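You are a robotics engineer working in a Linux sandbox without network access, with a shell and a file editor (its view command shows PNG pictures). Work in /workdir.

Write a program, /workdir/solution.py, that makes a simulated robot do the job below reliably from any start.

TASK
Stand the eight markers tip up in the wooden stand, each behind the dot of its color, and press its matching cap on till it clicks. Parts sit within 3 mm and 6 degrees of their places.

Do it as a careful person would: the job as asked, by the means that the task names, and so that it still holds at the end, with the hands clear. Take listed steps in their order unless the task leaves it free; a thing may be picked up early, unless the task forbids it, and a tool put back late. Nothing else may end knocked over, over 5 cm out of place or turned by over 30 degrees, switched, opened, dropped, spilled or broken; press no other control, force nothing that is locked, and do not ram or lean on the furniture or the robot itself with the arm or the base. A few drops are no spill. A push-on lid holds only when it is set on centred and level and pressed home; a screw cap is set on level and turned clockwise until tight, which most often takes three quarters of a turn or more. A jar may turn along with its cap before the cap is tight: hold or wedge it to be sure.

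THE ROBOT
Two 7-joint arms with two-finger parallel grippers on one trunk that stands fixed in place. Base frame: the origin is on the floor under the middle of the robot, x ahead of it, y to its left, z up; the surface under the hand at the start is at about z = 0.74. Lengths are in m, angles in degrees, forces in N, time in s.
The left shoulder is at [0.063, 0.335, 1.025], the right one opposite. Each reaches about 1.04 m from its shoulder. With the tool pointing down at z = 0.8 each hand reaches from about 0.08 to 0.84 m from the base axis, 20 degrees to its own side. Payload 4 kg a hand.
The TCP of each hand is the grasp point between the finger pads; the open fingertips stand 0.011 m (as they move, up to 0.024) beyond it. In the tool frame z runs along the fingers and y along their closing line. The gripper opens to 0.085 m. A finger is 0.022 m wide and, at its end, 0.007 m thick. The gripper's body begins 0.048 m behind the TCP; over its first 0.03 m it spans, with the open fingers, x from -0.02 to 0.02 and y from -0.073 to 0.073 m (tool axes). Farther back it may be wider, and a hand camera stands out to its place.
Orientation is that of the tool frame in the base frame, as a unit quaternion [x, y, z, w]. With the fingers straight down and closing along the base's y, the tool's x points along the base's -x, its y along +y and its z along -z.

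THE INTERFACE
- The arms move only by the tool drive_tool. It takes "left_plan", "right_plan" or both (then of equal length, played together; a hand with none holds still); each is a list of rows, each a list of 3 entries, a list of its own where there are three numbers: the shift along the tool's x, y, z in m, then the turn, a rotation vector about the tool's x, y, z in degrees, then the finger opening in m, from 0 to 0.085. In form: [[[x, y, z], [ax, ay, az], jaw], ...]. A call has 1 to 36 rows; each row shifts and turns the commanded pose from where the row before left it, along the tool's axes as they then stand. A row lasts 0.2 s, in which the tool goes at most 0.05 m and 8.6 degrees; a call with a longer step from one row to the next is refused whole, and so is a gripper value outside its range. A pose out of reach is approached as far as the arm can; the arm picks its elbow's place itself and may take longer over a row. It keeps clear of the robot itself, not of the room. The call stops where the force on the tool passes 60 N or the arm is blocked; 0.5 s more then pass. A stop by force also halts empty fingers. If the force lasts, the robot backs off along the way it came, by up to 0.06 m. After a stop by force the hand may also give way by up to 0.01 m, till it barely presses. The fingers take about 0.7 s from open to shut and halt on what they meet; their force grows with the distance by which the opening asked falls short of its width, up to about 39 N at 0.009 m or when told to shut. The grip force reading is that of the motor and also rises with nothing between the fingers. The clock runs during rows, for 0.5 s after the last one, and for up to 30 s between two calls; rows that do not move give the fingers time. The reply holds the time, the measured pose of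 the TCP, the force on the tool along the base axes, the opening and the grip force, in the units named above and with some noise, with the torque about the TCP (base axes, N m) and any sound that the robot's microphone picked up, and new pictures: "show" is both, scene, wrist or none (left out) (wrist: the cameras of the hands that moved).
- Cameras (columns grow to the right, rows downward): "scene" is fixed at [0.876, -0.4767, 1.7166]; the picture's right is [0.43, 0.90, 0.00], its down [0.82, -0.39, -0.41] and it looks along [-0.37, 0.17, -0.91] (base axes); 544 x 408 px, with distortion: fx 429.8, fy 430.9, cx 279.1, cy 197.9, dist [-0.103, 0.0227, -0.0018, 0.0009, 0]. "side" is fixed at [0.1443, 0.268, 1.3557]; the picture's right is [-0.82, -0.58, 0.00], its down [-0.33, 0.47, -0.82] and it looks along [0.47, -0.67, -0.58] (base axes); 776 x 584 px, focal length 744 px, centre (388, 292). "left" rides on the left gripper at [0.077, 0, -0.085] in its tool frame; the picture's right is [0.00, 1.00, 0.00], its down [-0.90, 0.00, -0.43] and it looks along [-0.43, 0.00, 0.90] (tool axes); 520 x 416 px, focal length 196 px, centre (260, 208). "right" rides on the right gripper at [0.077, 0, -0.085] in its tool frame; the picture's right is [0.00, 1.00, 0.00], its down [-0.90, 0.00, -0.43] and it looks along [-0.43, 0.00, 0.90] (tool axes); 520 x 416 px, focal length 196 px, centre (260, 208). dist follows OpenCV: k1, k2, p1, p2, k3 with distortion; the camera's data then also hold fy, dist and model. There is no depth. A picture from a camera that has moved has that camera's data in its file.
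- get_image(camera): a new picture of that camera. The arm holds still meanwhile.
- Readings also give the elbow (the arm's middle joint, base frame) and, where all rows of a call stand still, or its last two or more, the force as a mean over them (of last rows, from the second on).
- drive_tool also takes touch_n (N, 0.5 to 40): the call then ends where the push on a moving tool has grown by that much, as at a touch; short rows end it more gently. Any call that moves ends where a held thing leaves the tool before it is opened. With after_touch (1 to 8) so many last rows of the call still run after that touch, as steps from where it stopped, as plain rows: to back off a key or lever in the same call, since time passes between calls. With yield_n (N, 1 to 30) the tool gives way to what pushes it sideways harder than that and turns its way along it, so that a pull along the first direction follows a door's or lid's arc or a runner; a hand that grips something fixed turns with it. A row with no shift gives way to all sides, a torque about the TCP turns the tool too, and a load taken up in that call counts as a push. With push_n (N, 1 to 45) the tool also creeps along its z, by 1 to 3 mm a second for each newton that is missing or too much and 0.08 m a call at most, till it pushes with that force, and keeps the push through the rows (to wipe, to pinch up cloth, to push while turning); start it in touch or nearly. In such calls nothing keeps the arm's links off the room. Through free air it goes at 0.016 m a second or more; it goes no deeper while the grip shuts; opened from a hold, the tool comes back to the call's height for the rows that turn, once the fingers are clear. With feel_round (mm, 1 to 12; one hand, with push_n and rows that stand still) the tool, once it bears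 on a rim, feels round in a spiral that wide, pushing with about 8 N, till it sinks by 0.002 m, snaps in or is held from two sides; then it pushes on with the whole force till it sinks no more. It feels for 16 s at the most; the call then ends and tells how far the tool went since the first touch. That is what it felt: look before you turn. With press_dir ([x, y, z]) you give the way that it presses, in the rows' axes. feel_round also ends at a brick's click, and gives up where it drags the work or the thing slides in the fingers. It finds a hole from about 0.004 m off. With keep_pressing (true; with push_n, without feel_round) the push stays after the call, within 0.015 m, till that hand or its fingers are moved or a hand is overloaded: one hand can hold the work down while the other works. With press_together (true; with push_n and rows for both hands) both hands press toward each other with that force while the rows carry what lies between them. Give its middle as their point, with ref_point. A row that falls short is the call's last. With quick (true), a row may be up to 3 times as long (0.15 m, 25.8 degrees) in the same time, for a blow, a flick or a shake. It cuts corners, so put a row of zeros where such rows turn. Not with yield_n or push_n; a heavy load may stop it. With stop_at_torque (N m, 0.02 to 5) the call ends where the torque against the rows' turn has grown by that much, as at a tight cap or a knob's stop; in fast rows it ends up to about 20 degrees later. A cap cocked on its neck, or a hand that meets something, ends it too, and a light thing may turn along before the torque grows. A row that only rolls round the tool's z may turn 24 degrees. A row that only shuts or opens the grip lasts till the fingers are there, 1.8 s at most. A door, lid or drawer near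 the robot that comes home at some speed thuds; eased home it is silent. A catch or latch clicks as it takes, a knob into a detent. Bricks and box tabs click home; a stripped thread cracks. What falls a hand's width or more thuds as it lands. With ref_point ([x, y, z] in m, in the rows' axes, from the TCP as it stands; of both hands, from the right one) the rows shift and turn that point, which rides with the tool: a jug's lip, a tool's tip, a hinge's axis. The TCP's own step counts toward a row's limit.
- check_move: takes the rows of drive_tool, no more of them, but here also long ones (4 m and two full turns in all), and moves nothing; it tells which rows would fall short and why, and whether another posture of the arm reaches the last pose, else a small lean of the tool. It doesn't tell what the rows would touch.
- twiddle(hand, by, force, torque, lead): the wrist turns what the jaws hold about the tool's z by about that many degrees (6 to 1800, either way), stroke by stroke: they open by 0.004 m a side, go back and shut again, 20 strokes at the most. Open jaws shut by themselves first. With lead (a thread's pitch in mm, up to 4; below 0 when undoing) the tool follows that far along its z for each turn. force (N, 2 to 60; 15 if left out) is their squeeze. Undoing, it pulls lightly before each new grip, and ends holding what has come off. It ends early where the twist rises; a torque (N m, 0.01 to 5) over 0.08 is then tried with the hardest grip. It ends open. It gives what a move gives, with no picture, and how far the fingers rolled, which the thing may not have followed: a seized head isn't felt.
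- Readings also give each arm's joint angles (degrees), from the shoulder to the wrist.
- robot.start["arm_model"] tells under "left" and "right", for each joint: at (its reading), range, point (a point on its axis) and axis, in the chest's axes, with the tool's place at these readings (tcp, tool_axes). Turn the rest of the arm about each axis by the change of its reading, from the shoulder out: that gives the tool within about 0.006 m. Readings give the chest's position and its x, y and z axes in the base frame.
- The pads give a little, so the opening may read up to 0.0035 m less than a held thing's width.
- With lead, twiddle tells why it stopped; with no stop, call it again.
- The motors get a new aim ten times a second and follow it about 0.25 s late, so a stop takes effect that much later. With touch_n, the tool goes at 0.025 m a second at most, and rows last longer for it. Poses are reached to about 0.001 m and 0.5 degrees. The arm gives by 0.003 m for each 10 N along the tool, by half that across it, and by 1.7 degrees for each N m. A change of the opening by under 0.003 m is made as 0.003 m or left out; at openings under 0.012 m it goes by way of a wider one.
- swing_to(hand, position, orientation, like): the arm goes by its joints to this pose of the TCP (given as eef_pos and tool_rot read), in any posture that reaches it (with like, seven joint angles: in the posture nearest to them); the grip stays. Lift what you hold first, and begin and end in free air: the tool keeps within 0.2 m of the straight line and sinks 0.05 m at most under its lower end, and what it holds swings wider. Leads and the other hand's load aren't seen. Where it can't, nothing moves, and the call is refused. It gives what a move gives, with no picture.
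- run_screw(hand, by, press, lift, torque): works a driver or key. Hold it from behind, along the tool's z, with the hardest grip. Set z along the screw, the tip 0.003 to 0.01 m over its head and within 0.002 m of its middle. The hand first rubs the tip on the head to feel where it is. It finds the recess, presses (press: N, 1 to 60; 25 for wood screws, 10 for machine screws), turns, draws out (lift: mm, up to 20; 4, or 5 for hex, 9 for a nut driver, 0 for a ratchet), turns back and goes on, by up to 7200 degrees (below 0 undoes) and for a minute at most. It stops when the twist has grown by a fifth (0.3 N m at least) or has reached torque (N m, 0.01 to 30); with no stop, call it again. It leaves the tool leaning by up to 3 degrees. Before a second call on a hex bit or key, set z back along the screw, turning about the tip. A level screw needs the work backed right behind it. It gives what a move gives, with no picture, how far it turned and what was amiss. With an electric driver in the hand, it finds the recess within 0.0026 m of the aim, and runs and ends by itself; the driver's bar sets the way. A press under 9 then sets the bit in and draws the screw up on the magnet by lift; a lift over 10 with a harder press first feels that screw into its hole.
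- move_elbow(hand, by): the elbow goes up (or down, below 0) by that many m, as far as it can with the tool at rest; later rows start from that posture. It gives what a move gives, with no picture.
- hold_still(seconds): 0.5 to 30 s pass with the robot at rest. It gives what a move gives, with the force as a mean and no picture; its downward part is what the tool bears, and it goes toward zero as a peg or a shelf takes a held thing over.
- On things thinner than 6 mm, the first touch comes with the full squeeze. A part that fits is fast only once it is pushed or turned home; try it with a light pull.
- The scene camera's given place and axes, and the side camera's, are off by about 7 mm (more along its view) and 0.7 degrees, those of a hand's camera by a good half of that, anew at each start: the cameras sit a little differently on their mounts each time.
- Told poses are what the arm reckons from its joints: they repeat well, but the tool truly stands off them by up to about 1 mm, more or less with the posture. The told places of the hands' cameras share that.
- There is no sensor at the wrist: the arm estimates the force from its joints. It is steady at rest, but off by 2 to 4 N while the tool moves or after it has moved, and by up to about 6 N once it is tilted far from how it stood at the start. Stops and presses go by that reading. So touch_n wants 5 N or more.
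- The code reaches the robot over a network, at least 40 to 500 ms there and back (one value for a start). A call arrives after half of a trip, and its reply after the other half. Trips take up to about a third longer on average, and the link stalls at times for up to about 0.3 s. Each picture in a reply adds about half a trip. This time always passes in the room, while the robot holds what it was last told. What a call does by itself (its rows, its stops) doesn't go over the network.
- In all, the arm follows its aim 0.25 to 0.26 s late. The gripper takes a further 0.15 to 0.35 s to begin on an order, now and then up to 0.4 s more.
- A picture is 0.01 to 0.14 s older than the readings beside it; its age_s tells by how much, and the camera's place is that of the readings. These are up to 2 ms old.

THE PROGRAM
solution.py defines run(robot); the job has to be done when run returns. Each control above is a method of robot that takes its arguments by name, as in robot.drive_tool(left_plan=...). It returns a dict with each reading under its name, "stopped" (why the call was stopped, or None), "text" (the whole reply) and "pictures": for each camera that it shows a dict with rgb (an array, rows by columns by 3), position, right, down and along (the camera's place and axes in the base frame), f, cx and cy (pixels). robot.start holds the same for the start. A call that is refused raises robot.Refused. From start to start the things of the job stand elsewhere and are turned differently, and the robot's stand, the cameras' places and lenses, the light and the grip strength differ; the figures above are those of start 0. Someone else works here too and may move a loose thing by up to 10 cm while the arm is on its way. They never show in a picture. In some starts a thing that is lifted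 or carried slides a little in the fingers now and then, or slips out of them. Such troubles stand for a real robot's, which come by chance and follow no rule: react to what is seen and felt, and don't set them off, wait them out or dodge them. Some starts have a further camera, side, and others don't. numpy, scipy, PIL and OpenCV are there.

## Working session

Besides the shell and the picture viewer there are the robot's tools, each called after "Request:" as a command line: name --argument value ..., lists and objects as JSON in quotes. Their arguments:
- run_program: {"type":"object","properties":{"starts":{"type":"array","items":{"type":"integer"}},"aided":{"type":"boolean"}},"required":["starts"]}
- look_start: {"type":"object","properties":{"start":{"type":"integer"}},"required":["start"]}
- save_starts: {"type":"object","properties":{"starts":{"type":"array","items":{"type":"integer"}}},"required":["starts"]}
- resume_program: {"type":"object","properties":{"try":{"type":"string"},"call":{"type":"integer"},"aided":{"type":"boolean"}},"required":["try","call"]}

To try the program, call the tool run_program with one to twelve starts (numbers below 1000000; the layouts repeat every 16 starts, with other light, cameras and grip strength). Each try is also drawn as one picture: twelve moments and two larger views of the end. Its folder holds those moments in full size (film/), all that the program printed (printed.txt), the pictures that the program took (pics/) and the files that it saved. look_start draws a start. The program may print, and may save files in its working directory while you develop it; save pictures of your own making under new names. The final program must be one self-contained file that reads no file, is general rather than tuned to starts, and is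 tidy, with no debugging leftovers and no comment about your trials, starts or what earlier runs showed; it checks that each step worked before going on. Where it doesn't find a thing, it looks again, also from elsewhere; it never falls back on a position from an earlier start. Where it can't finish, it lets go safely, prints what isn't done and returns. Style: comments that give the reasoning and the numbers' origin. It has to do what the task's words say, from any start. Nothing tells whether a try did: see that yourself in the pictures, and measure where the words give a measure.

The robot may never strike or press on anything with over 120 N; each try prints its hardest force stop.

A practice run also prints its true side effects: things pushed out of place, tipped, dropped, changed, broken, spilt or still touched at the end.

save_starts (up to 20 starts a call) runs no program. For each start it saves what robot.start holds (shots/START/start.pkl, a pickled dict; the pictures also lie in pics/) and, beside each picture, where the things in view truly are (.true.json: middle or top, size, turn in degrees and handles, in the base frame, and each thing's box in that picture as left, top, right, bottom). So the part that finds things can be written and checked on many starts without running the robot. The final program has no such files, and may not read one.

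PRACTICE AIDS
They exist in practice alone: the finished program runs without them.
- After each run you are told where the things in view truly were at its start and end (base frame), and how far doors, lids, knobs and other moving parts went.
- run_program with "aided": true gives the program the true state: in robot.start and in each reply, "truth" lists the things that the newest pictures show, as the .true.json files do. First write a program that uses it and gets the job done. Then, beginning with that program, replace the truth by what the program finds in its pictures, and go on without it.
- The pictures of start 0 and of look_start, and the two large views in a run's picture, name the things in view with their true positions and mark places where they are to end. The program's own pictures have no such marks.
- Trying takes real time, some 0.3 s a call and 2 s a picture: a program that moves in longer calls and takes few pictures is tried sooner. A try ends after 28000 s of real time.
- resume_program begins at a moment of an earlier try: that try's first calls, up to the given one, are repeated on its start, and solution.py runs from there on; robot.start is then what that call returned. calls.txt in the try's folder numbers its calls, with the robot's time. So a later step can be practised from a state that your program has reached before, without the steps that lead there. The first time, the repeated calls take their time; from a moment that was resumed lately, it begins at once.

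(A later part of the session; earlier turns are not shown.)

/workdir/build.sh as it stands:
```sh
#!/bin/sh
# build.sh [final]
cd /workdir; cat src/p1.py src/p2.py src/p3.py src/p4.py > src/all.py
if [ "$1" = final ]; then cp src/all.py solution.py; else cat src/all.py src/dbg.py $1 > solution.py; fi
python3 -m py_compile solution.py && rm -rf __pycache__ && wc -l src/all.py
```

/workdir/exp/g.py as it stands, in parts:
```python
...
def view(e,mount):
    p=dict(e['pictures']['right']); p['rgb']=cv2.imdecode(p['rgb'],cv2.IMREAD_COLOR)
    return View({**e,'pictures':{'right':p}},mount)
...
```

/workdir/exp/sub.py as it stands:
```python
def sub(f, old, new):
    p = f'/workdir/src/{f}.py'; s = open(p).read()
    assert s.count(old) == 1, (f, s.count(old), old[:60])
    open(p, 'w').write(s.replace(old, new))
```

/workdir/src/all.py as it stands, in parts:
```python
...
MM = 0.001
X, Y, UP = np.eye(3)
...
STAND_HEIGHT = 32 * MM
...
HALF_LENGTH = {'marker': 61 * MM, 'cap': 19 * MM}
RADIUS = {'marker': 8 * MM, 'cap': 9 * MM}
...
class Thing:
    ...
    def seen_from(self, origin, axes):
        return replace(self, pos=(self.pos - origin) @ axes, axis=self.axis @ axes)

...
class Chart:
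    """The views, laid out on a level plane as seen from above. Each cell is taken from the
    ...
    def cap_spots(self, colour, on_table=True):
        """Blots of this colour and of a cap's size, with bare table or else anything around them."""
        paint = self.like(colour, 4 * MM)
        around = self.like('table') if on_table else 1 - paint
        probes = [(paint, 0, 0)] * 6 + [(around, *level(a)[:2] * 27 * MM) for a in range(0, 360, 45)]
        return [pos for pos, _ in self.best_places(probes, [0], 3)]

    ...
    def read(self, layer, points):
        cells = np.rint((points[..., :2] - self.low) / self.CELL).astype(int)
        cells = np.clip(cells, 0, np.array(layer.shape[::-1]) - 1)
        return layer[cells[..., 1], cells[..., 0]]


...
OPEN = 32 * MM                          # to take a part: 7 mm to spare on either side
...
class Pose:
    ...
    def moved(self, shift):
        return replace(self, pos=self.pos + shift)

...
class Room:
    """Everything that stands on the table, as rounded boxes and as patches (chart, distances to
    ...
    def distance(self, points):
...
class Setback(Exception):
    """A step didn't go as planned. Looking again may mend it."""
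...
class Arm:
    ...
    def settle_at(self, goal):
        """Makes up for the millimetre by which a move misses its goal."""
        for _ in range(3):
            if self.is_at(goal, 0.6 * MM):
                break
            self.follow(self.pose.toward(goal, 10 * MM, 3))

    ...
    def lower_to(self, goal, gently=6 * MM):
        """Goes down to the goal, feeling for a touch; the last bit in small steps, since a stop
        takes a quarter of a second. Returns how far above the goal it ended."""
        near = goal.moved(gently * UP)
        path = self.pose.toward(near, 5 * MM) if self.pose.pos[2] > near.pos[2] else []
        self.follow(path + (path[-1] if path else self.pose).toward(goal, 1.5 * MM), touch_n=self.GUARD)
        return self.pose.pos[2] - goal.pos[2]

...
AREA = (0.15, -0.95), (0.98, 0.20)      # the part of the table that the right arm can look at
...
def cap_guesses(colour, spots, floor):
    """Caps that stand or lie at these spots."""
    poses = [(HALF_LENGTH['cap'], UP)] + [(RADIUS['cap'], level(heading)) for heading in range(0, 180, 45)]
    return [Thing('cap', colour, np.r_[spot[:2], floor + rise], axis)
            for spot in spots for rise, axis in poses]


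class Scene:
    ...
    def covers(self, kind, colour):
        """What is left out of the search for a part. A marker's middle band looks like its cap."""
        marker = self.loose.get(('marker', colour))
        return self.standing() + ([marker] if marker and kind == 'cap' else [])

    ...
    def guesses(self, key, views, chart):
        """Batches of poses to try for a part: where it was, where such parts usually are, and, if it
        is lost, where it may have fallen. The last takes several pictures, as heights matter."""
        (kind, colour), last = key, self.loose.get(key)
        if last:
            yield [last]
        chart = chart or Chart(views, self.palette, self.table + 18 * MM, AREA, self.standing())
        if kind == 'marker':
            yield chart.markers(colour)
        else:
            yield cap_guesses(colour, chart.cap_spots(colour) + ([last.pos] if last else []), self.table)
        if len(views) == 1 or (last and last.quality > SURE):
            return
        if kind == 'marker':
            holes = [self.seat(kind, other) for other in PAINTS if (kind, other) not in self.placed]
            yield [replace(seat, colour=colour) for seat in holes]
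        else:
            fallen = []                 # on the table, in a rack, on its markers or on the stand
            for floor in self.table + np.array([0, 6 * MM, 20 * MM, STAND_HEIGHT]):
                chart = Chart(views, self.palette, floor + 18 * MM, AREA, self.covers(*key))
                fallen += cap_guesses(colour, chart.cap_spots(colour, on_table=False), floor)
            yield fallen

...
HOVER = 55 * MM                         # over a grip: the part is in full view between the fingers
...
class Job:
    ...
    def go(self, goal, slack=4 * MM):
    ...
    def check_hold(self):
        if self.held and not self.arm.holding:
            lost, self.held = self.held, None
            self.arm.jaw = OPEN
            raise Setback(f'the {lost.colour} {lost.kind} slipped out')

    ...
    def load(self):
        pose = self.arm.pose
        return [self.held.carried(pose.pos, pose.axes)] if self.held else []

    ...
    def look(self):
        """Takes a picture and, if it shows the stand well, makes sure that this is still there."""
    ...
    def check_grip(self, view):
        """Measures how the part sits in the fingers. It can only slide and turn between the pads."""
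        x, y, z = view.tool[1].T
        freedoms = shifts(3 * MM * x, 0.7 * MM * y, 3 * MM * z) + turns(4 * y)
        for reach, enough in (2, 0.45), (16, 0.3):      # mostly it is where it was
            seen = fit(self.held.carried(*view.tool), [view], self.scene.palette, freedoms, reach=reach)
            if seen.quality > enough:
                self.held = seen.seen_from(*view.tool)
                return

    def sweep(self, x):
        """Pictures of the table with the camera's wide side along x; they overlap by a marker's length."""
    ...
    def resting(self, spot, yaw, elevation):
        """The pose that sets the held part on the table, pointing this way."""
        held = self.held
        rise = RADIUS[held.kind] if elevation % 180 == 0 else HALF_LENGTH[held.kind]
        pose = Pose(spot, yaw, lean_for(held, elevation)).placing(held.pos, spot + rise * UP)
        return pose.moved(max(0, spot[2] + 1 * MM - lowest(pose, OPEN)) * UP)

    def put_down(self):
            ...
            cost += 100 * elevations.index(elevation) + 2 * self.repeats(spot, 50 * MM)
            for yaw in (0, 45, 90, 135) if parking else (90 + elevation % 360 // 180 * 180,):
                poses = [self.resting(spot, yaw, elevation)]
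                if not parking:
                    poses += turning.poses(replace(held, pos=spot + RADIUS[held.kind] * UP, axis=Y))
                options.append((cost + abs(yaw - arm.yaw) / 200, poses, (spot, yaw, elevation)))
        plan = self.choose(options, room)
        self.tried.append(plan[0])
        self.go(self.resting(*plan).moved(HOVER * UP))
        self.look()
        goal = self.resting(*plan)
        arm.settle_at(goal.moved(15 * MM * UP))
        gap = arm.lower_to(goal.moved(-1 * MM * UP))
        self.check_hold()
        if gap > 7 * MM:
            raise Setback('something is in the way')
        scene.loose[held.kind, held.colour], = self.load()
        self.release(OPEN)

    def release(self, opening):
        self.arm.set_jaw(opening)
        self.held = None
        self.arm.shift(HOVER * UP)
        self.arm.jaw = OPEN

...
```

View /workdir/v/a.png

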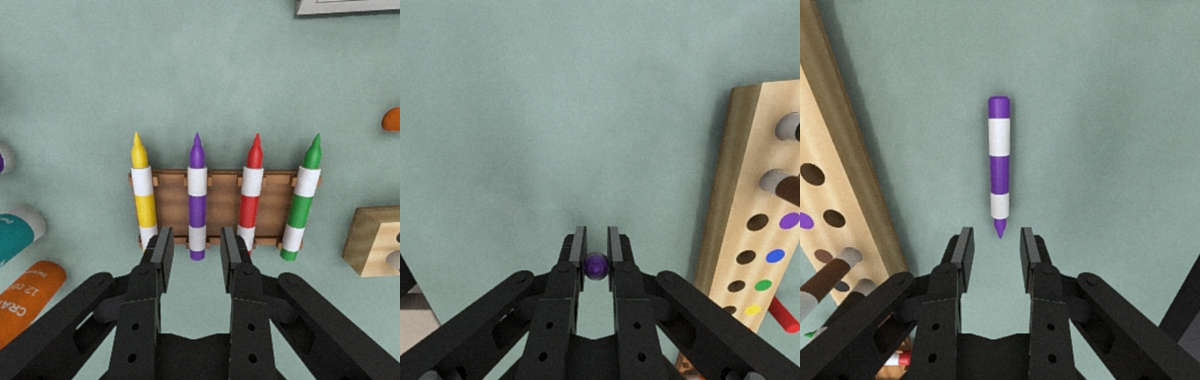

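```bash
cd /workdir && cat > /tmp/ed5.py <<'E'
exec(open('/workdir/exp/sub.py').read())
sub('p3', '''            fallen = []                 # on the table, in a rack, on its markers or on the stand
            for floor in self.table + np.array([0, 6 * MM, 20 * MM, STAND_HEIGHT]):
                chart = Chart(views, self.palette, floor + 18 * MM, AREA, self.covers(*key))
                fallen += cap_guesses(colour, chart.cap_spots(colour, on_table=False), floor)
''', '''            fallen, racks = [], Room(self.table, [], [], self.racks)
            # On the table, on the stand, in a rack or on the markers in it.
            for rise, in_rack in (0, False), (STAND_HEIGHT, False), (6 * MM, True), (20 * MM, True):
                chart = Chart(views, self.palette, self.table + rise + 18 * MM, AREA, self.covers(*key))
                spots = [spot for spot in chart.cap_spots(colour, on_table=False)
                         if not in_rack or racks.distance(spot[None] * [1, 1, 0]) == 0]
                fallen += cap_guesses(colour, spots, self.table + rise)
''')
sub('p4', '''                self.held = seen.seen_from(*view.tool)
                return
''', '''                self.held = seen.seen_from(*view.tool)
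                return
        self.held = replace(self.held, quality=0.0)
''')
sub('p4', '''        self.go(self.resting(*plan).moved(HOVER * UP))
        self.look()
        goal = self.resting(*plan)
        arm.settle_at(goal.moved(15 * MM * UP))
        gap = arm.lower_to(goal.moved(-1 * MM * UP))
        self.check_hold()
        if gap > 7 * MM:
            raise Setback('something is in the way')
        scene.loose[held.kind, held.colour], = self.load()
        self.release(OPEN)
''', '''        self.set_down(plan)

    def set_down(self, plan):
        """The part may have swung round in the fingers, so the hand feels its way from higher up
        than the part could hang."""
        scene, arm = self.scene, self.arm
        above = (HALF_LENGTH[self.held.kind] + 36 * MM) * UP
        self.go(self.resting(*plan).moved(above))
        self.look()
        goal = self.resting(*plan)
        arm.settle_at(goal.moved(above))
        gap = arm.lower_to(goal.moved(-1 * MM * UP))
        self.check_hold()
        part, = self.load()
        if gap < 12 * MM:               # no other part is that thin, so it is on the table
            rise = RADIUS[part.kind] if part.lying else HALF_LENGTH[part.kind]
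            scene.loose[part.kind, part.colour] = replace(part, pos=np.r_[part.pos[:2], scene.table + rise])
        elif part.quality > 0:
            raise Setback('something is in the way')
        self.release(OPEN)              # if it had swung round, it settles and is looked for again
''')
E
python3 /tmp/ed5.py; ./build.sh; awk 'length>110' src/all.py; grep -n "quality" src/p3.py src/p4.py | cut -c1-150; for f in runs/038*/trace.txt; do echo -n "$(grep -c KEPT $f)/$(grep -c '   grip ' $f) "; done
```

```text
1643 src/all.py
src/p3.py:11:    best = max(things, key=lambda thing: thing.quality, default=None)
src/p3.py:12:    return best if best and best.quality > GOOD else None
src/p3.py:70:        return stand if votes > -0.5 else replace(stand, quality=0.0)
src/p3.py:108:            return flat if flat.quality > GOOD else marker
src/p3.py:116:            return replace(cap, quality=0.0)
src/p3.py:140:        if len(views) == 1 or (last and last.quality > SURE):
src/p3.py:161:            if any(seen.quality > SURE for seen in fits):
src/p3.py:186:            return seen.quality > enough and np.linalg.norm((seen.pos - guess.pos) / slack) < 1
src/p3.py:203:            if found and (not last or found.quality > min(SURE, last.quality)):     # else it may be hidden
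src/p4.py:169:            if seen.quality > enough:
src/p4.py:172:        self.held = replace(self.held, quality=0.0)
src/p4.py:243:            if all(scene.fit_stand(stand, [view], reach=2).quality > SURE for view in close):
src/p4.py:371:        elif part.quality > 0:
0/41 0/45 0/41 1/43 0/43 0/45 0/60 1/43 0/43 0/45 
```

```bash
cd /workdir && ./build.sh final && wc -l solution.py && sed -n 1,420p solution.py
```

```text
1643 src/all.py
1643 solution.py
"""Stand eight markers tip up in their stand and press the matching caps on.

The right arm does the work and sees through the camera on its gripper. Every step is
"look, act, check", so a thing that was moved or lost is simply looked for again.

A marker lies flat, and the table keeps a level hand from it. So it is taken from above, laid
on a free spot, taken again with the hand leaning 45 degrees one way, and stands upright once
the hand leans 45 degrees the other way. A lying cap is stood on its mouth in the same manner.

Lengths are in m, angles in degrees, forces in N; MM marks numbers given in millimetres.
"""
import functools
import itertools
from dataclasses import dataclass, replace

import cv2
import numpy as np
from scipy.optimize import linear_sum_assignment
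from scipy.spatial.transform import Rotation

MM = 0.001
X, Y, UP = np.eye(3)

# ---------------------------------------------------------------- the parts
# All sizes are measured on the parts, in close pictures and between the jaws.
TABLE_Z = 0.74                          # as given; refined by the stand's measured height
STAND_HALF = np.array([32, 152]) * MM   # half the width and half the length of the block
STAND_HEIGHT = 32 * MM
HOLE_ROW, DOT_ROW = 8 * MM, -17 * MM    # the two rows, off the block's centre line
SLOTS = (np.arange(8) - 3.5) * 36 * MM  # places along the rows
HOLE_RADIUS, DOT_RADIUS = 8.25 * MM, 7.8 * MM
HOLE_DEPTH = 26 * MM
HALF_LENGTH = {'marker': 61 * MM, 'cap': 19 * MM}
RADIUS = {'marker': 8 * MM, 'cap': 9 * MM}
NECK_RADIUS, LIP_RADIUS = 5.5 * MM, 9.3 * MM
CAP_SEAT = 53 * MM                      # from a marker's middle to that of its cap, pressed home
ASLANT = 8 * MM                         # how much higher a cap stands when its mouth catches on the neck
# A marker's bands from its rear to its tip: from, to (off the middle), radius, is it white.
BANDS = [(-61 * MM, -46.7 * MM, 7.8 * MM, False), (-46.7 * MM, -20.4 * MM, 8 * MM, True),
         (-20.4 * MM, 11.2 * MM, 7.8 * MM, False), (11.2 * MM, 34.4 * MM, 8 * MM, True),
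         (37 * MM, 48 * MM, NECK_RADIUS, False)]

# The paints as a camera shows them once the brightest white reads WHITE in all channels.
WHITE = 222
PAINTS = {'red': (177, 44, 38), 'orange': (193, 92, 26), 'yellow': (200, 166, 17),
          'green': (45, 127, 58), 'blue': (40, 70, 153), 'purple': (101, 56, 140),
          'brown': (83, 54, 40), 'black': (41, 38, 36)}
WOOD = (205, 178, 134)
# Upright sides catch the wood's warm glow, and yellow burns out where it faces the lamp.
OTHER_LOOKS = {'white': (128, 122, 106), 'black': (38, 30, 19), 'yellow': (222, 226, 122)}


def unit(v):
    return v / np.maximum(np.linalg.norm(v, axis=-1, keepdims=True), 1e-12)


def level(heading):
    """The level direction with this heading."""
    return np.array([np.cos(np.radians(heading)), np.sin(np.radians(heading)), 0.0])


def heading_of(v):
    return np.degrees(np.arctan2(v[1], v[0]))


def plan_axes(direction):
    """As columns: a level direction, and the one to its left."""
    return np.transpose([direction, np.cross(UP, direction)])


def angle_between(a, b):
    return np.degrees(np.arccos(np.clip(a @ b, -1, 1)))


@dataclass
class Thing:
    """A marker or cap: its middle, and its axis toward the end that has to be up.
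    The stand: the middle of its top, and the direction from the dots to the holes."""
    kind: str
    colour: str
    pos: np.ndarray
    axis: np.ndarray
    quality: float = 0.0                # share of its outline that the pictures confirmed
    sunk: float = 0.0                   # how much of it is hidden in a hole

    def at(self, along, across=0.0):
        """Points along the axis and (for level things) to the left of it."""
        return (self.pos + np.multiply.outer(along, self.axis)
                + np.multiply.outer(across, np.cross(UP, self.axis)))

    def carried(self, origin, axes):
        """The same thing in the base frame, if so far it was given in this frame."""
        return replace(self, pos=origin + axes @ self.pos, axis=axes @ self.axis)

    def seen_from(self, origin, axes):
        return replace(self, pos=(self.pos - origin) @ axes, axis=self.axis @ axes)

    @property
    def lying(self):
        return abs(self.axis[2]) < 0.7


# ---------------------------------------------------------------- colours and pictures
MARGIN, FIRST_MARGIN = 3, 14            # px left out round the fingers; more till the camera's error is known


class Palette:
    """Tells how much a pixel looks like each paint, under this light and in this camera."""
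    LEVELS = 44                         # steps of the look-up table, about the size of the grain
    LOW, HIGH = np.log(25), np.log(330)  # logarithms turn shade into a shift; 25 damps dark grain

    def __init__(self, pictures):
        # Nothing on the table reflects more blue than white paint and paper do, and most of
        # what the camera sees past the fingers is the table itself.
        pixels = np.vstack([cv2.blur(p, (3, 3))[:220].reshape(-1, 3) for p in pictures])
        low, high = np.percentile(pixels[:, 2], [98.5, 99.7])
        white = np.median(pixels[(pixels[:, 2] >= low) & (pixels[:, 2] <= high)], axis=0)
        self.gain = (WHITE / white).astype(np.float32)
        self.table = np.median(pixels, axis=0) * self.gain
        # name, colour, least and most light on it (as linear factors), most gloss.
        # The warm paints change their hue in strong light, as their red reaches the camera's limit.
        looks = [(name, rgb, 0.3 if name == 'brown' else 0.15, 3.5 if rgb[0] > 150 else 1.7, 0.05)
                 for name, rgb in PAINTS.items()]
        looks += [(name, rgb, 0.5, 1.2, 0) for name, rgb in OTHER_LOOKS.items()]
        looks += [('white', (WHITE,) * 3, 0.3, 1.4, 0), ('wood', WOOD, 0.4, 1.7, 0.05),
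                  ('table', self.table, 0.3, 1.5, 0)]
        steps = np.linspace(self.LOW, self.HIGH, self.LEVELS)
        grid = np.stack(np.meshgrid(steps, steps, steps, indexing='ij'), -1).reshape(-1, 3)
        gaps = {}
        for name, rgb, least, most, gloss in looks:
            light, sheen = np.meshgrid(np.geomspace(least, most, 20), np.linspace(0, 1, 5) ** 2)
            linear = light.reshape(-1, 1) * ((np.array(rgb) / 255) ** 2.2
                                             + gloss * sheen.reshape(-1, 1))
            shades = np.log(255 * np.minimum(linear ** (1 / 2.2), self.gain) + 25)
            gap = ((shades ** 2).sum(1) - 2 * grid @ shades.T).min(1) + (grid ** 2).sum(1)
            gaps[name] = np.minimum(gap, gaps.get(name, gap))
        nearest = np.min(list(gaps.values()), axis=0)
        self.tables = {name: np.exp(-(gap - nearest) / 0.012 - nearest / 0.12).astype(np.float32)
                       for name, gap in gaps.items()}

    def like(self, rgb, name):
        """0 to 1 for each of these raw pixels."""
        place = (np.log(np.maximum(rgb, 0) * self.gain + 25) - self.LOW) / (self.HIGH - self.LOW)
        r, g, b = np.moveaxis(np.rint(np.minimum(place, 1) * (self.LEVELS - 1)).astype(int), -1, 0)
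        return self.tables[name][(r * self.LEVELS + g) * self.LEVELS + b]


def finger_length(opening):
    """How far the fingertips stand beyond the TCP: they swing on an arc, from 24 mm when
    nearly shut to 11 mm when wide open."""
    return np.interp(opening, [0.03, 0.04, 0.06, 0.085], [24, 22, 18.5, 11]) * MM


def tool_pose(reply, hand='right'):
    return np.array(reply[hand + '_eef_pos']), Rotation.from_quat(reply[hand + '_tool_rot']).as_matrix()


class View:
    """One picture of the right hand's camera, taken at rest."""

    def __init__(self, reply, mount):
        picture = reply['pictures']['right']
        self.rgb = np.asarray(picture['rgb'], np.float32)
        self.focal = picture['f']
        self.centre = np.array([picture['cx'], picture['cy']]) - 0.5    # pixel centres are whole
        told = np.stack([picture['right'], picture['down'], picture['along']], axis=1)
        self.told = np.array(picture['position']), Rotation.from_matrix(told).as_matrix()
        self.tool = tool_pose(reply)
        self.opening = reply['right_gripper_width']
        self.load = []                  # what the hand holds
        self.remount(mount)

    def remount(self, mount):
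        """mount: the shift and turn (rad) by which the camera sits off its told place."""
        self.origin = self.told[0] + self.told[1] @ mount[:3]
        self.axes = self.told[1] @ Rotation.from_rotvec(mount[3:]).as_matrix()

    def project(self, points):
        local = (points - self.origin) @ self.axes
        return self.centre + self.focal * local[..., :2] / np.maximum(local[..., 2:], 1e-4)

    def sample(self, pixels, image=None, how=cv2.INTER_LINEAR):
        pixels = np.clip(pixels, -9, 9999).astype(np.float32)
        return cv2.remap(self.rgb if image is None else image, pixels, None, how)

    def clear(self, covers=(), margin=MARGIN):
        """The mask of the pixels that the hand, its load and these markers and caps leave free."""
        tips = [[11 * MM, side * self.opening / 2, finger_length(self.opening)] for side in (-1, 1)]
        (left, top), (right, _) = self.project(self.tool[0] + np.array(tips) @ self.tool[1].T)
        rows, columns = np.indices(self.rgb.shape[:2])
        outward = np.maximum(left - columns, columns - right)
        # A fingertip is 18 px wide; from there its links slope away to the picture's corners.
        # The palm fills the picture from 100 rows below the tips.
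        hand = (outward > -margin) & (rows > top - margin + 0.6 * np.maximum(outward - 18, 0))
        mask = np.uint8(~hand & (rows < top + 100))
        for thing in [*covers, *self.load]:
            balls = thing.at(np.linspace(thing.sunk - HALF_LENGTH[thing.kind], HALF_LENGTH[thing.kind], 13))
            for ball, pixel in zip(balls, self.project(balls)):
                depth = (ball - self.origin) @ self.axes[:, 2]
                if depth > 0.02:
                    size = 1.3 * RADIUS[thing.kind] * self.focal * np.linalg.norm(ball - self.origin)
                    cv2.circle(mask, np.rint(pixel).astype(int).tolist(), int(size / depth ** 2) + 1, 0, -1)
        mask[:2] = mask[:, :2] = mask[:, -2:] = 0
        return mask

    def shows(self, points, mask):
        return self.sample(self.project(points).reshape(1, -1, 2), mask, cv2.INTER_NEAREST)[0] > 0


# ---------------------------------------------------------------- fitting outlines to edges
def stand_outline(stand):
    """Pieces of outline: points, tangents, directions away from the paint, the paint."""
    left = np.cross(UP, stand.axis)
    ring = np.array([level(a) for a in range(0, 360, 24)])
    pieces = [(middle + radius * ring, np.cross(UP, ring), -ring, 'wood')
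              for row, radius in ((HOLE_ROW, HOLE_RADIUS), (DOT_ROW, DOT_RADIUS))
              for middle in stand.at(row, SLOTS)]
    for side in (-1, 1):
        pieces.append((stand.at(side * STAND_HALF[0], np.linspace(-0.95, 0.95, 24) * STAND_HALF[1]),
                       left, side * stand.axis, 'wood'))
        pieces.append((stand.at(np.linspace(-0.8, 0.8, 8) * STAND_HALF[0], side * STAND_HALF[1]),
                       stand.axis, side * left, 'wood'))
    return pieces


def round_outline(thing, eye):
    """The same for a marker or cap, as seen from eye."""
    axis, half, radius = thing.axis, HALF_LENGTH[thing.kind], RADIUS[thing.kind]
    height = (eye - thing.pos) @ axis
    offset = eye - thing.at(height)
    front = unit(offset + 1e-9)
    grazing = np.arccos(min(1.0, radius / max(np.linalg.norm(offset), 1e-6)))

    def radial(angles):
        return np.outer(np.cos(angles), front) + np.outer(np.sin(angles), np.cross(axis, front))

    def sides(start, end, r, paint):
        places = np.arange(start + 3 * MM, end - 2 * MM, 4 * MM)
        return [(thing.at(places) + r * out, axis, out, paint)
                for out in radial([-grazing, grazing]) if grazing > 0.8]

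    def border(place, r, way, spread):
        out = radial(np.linspace(-spread, spread, 7) * grazing)
        return thing.at(place) + r * out, np.cross(axis, out), way * axis, thing.colour

    def rim(way, rounding):
        # An end that faces the eye shows its far arc against the background, else its near one.
        start, end = (grazing, 2 * np.pi - grazing) if way * height > half else (-grazing, grazing)
        out = radial(np.linspace(start, end, 2 + int(3.3 * (end - start)))[1:-1])
        points = thing.at(way * (half - rounding)) + (radius - 0.7 * MM) * out
        return points, np.cross(axis, out), out + way * axis, thing.colour

    if thing.kind == 'cap' and axis[2] < -0.95:
        # Standing on its closed end, a cap shows little but the lip round its mouth.
        out = radial(np.radians(np.arange(0, 360, 15)))
        return [(thing.at(-half) + LIP_RADIUS * out, np.cross(axis, out), out, thing.colour)]
    if thing.kind == 'cap':
        return sides(-half, half, radius - 0.7 * MM, thing.colour) + [rim(-1, 0.4 * MM), rim(1, 0.4 * MM)]
    if height > 2 * np.linalg.norm(offset):
        # Seen from the tip, the white bands mirror the table and the rear band shrinks to a line.
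        start, end, r, _ = BANDS[2]
        return (sides(start, end - 8 * MM, r, thing.colour) + sides(*BANDS[4][:3], thing.colour)
                + [border(start, radius, -1, 0.6), border(end, radius, 1, 0.45)])
    pieces = [] if thing.sunk else [rim(-1, 1.3 * MM)]
    for start, end, r, white in BANDS:
        pieces += sides(max(start, thing.sunk - half), end, r, 'white' if white else thing.colour)
        if white and start > thing.sunk - half:
            pieces.append(border(start, r, 1, 0.6))
    pieces.append(border(BANDS[2][0], radius, -1, 0.6))
    # Seen from behind, the shoulder hides the foot of the neck.
    shoulder, neck = BANDS[3][1], BANDS[4][0]
    place, r = (neck, NECK_RADIUS) if height > neck + 0.1 else (shoulder, radius)
    return pieces + [border(place, r, -1, 0.35)]


def outline(thing, eye):
    pieces = stand_outline(thing) if thing.kind == 'stand' else round_outline(thing, eye)
    return (*(np.vstack([np.broadcast_to(p[k], p[0].shape) for p in pieces]) for k in range(3)),
            np.array([p[3] for p in pieces for _ in p[0]]))


def find_edges(thing, view, mask, palette, reach):
    """Seeks each visible point of the outline within reach (px) along its normal. Returns the
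    points, their normals, how far off the edges lie, and how well these suit the paint."""
    points, tangents, outward, paints = outline(thing, view.origin)
    keep = view.shows(points, mask)
    if not keep.any():
        return np.zeros((0, 3)), np.zeros((0, 2)), np.zeros(0), np.zeros(0)
    points, tangents, outward, paints = points[keep], tangents[keep], outward[keep], paints[keep]
    pixels = view.project(points)
    normals = unit(view.project(points + 1e-4 * tangents) - pixels)[:, ::-1] * [1, -1]
    normals *= np.sign(((view.project(points + 1e-4 * outward) - pixels) * normals).sum(1))[:, None]
    # Profiles in half pixels. An edge is a peak of the colour's slope; of several, that one
    # counts which has the paint 2 px inside it and something else 2 px outside.
    steps = np.arange(-2 * reach - 4, 2 * reach + 5) / 2
    profile = view.sample(pixels[:, None] + steps[:, None] * normals[:, None], how=cv2.INTER_CUBIC)
    like = np.zeros(profile.shape[:2])
    for paint in set(paints):
        like[paints == paint] = palette.like(profile[paints == paint], paint)
    slope = np.linalg.norm(profile[:, 3:] + profile[:, 2:-1] - profile[:, 1:-2] - profile[:, :-3], axis=-1)
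    slope = (slope[:, 1:] + slope[:, :-1]) / 2
    before, here, after = slope[:, 1:-3], slope[:, 2:-2], slope[:, 3:-1]
    # Shade alone tells the stand's top from its sides, and a dark part from shadows and racks.
    light = np.abs(profile).sum(-1) + 30
    expected = 1.0 * np.isin(paints, ['black', 'brown']) - (paints == 'wood')
    rise = np.log(light[:, 8:] / light[:, :-8]) * expected[:, None]
    suits = like[:, :-8] * np.maximum(1 - like[:, 8:], rise > 0.2)
    peak = (here >= before) & (here > after) & (here > 12)
    best = np.arange(len(points)), (peak * np.sqrt(here) * (0.1 + suits)).argmax(1)
    bend = np.minimum(before[best] - 2 * here[best] + after[best], -1e-6)
    off = steps[4:-4][best[1]] + np.clip(0.25 * (before[best] - after[best]) / bend, -0.25, 0.25)
    return points, normals, off, peak[best] * (0.1 + 0.9 * suits[best])


def shifts(*vectors):
    """Freedoms for a fit. Each is as long as the error that is to be expected along it."""
    return [np.r_[v, 0, 0, 0] for v in vectors]


def turns(*vectors):
    return [np.r_[0, 0, 0, np.radians(v)] for v in vectors]


def fit(thing, views, palette, freedoms, covers=(), reach=8, scrap=1 / 3, mount=None):
    """Moves the thing along its freedoms till its outline lies on the pictures' edges. Less than
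    a scrap of the outline proves little, however well it fits, and lowers the quality.
    If mount is given, it is refined too, in place."""
    own = np.array(freedoms)
    # A hand's camera is said to sit some 4 mm and 0.4 degrees off its told place.
    slack = np.zeros((0, 6)) if mount is None else np.diag([4 * MM] * 3 + [np.radians(0.4)] * 3)
    moved = np.zeros(len(own) + len(slack))
    masks = [view.clear(covers, MARGIN if mount is None else FIRST_MARGIN) for view in views]
    for span in [reach, reach, (reach + 2) // 2, (reach + 2) // 2, min(reach, 3), 2, 2]:
        rows, offs, weights = [], [], []
        for view, mask in zip(views, masks):
            points, normals, off, suits = find_edges(thing, view, mask, palette, span)
            speeds = [f[:3] + np.cross(f[3:], points - thing.pos) for f in own]
            speeds += [-view.axes @ f[:3] - np.cross(view.axes @ f[3:], points - view.origin) for f in slack]
            pixels = view.project(points)
            rows.append(np.transpose([((view.project(points + 1e-3 * s) - pixels) * normals).sum(1) * 1e3
                                      for s in speeds]))
            offs.append(off)
            weights.append(suits)
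        rows, offs, weights = np.vstack(rows), np.concatenate(offs), np.concatenate(weights)
        if len(offs) < 8:
            return replace(thing, quality=0.0)
        step = np.zeros(len(moved))
        for scale in np.geomspace(span, max(0.4, span / 6), 6):   # ever stricter with outliers
            weighted = rows.T * weights / (1 + ((offs - rows @ step) / scale) ** 2)
            step = np.linalg.solve(weighted @ rows + np.eye(len(step)), weighted @ offs - moved)
        moved += step
        shift, turn = np.split(step[:len(own)] @ own, 2)
        thing = replace(thing, pos=thing.pos + shift, axis=Rotation.from_rotvec(turn).apply(thing.axis))
        if mount is not None:
            mount += step[len(own):] @ slack
            for view in views:
                view.remount(mount)
    wanted = max(len(offs), scrap * len(outline(thing, views[0].origin)[0]))
    return replace(thing, quality=float(weights @ (abs(offs - rows @ step) < 1.0) / wanted))


# ---------------------------------------------------------------- searching the table
class Chart:
    """The views, laid out on a level plane as seen from above. Each cell is taken from the
    view that looks at it most steeply."""
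    CELL = 2 * MM

    def __init__(self, views, palette, height, corners, covers=(), margin=MARGIN):
        self.palette, self.height, self.low = palette, height, np.array(corners[0][:2])
        xs, ys = (np.arange(corners[0][k], corners[1][k], self.CELL) for k in range(2))
        self.points = np.stack(np.meshgrid(xs, ys, [height]), axis=-1)[:, :, 0]
        self.rgb = np.zeros(self.points.shape, np.float32)
        steepest = np.zeros(self.points.shape[:2])
        for view in views:
            pixels = view.project(self.points)
            steep = unit(view.origin - self.points)[..., 2]
            steep *= view.sample(pixels, view.clear(covers, margin), cv2.INTER_NEAREST)
            better = steep > steepest
            self.rgb[better], steepest[better] = view.sample(pixels)[better], steep[better]
        self.seen = steepest > 0

    def like(self, name, blur=3 * MM):
        """The map of a paint; where nothing was seen, it is undecided."""
        like = np.where(self.seen, self.palette.like(self.rgb, name), np.float32(0.25))
        return cv2.GaussianBlur(like, (0, 0), blur / self.CELL)

    def best_places(self, probes, headings, count):
        """probes: (map, along, across) of a pattern. Returns up to count separate places with
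        their direction, where the maps under the probes are highest together."""
        logs = {id(p[0]): np.log(np.maximum(p[0], 0) + 0.1) for p in probes}  # 0.1 forgives a miss
        border = int(max(np.hypot(p[1], p[2]) for p in probes) / self.CELL) + 2
        logs = {key: np.pad(log, border, constant_values=-1.5) for key, log in logs.items()}
        rows, columns = self.seen.shape
        top, turn = np.full((rows, columns), -np.inf), np.zeros((rows, columns))
        for heading in headings:
            total = np.zeros((rows, columns), np.float32)
            for layer, along, across in probes:
                dx, dy, _ = (along * level(heading) + across * level(heading + 90)) / self.CELL
                column, row = border + round(dx), border + round(dy)
                total += logs[id(layer)][row:row + rows, column:column + columns]
            turn[total > top] = heading
            top = np.maximum(top, total)
        places = []
        for _ in range(count):
            cell = np.unravel_index(top.argmax(), top.shape)
            places.append((self.points[cell], level(turn[cell])))
            top[np.linalg.norm(self.points - self.points[cell], axis=-1) < 20 * MM] = -np.inf
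        return places

    def stands(self):
        wood = self.like('wood', 2 * MM)
        other = 1 - wood
        probes = [(other, row, slot) for row in (HOLE_ROW, DOT_ROW) for slot in SLOTS]
        probes += [(wood, row, slot) for row in (HOLE_ROW, DOT_ROW) for slot in SLOTS[1:] - 18 * MM]
        probes += [(wood, 24 * MM, slot) for slot in SLOTS]
        probes += [(wood, row, end) for row in (-22 * MM, 22 * MM) for end in (-0.144, 0.144)]
        return [Thing('stand', 'wood', *place) for place in self.best_places(probes, range(0, 360, 2), 2)]

    def markers(self, colour):
        paint, white = self.like(colour, 2 * MM), self.like('white', 2 * MM)
```

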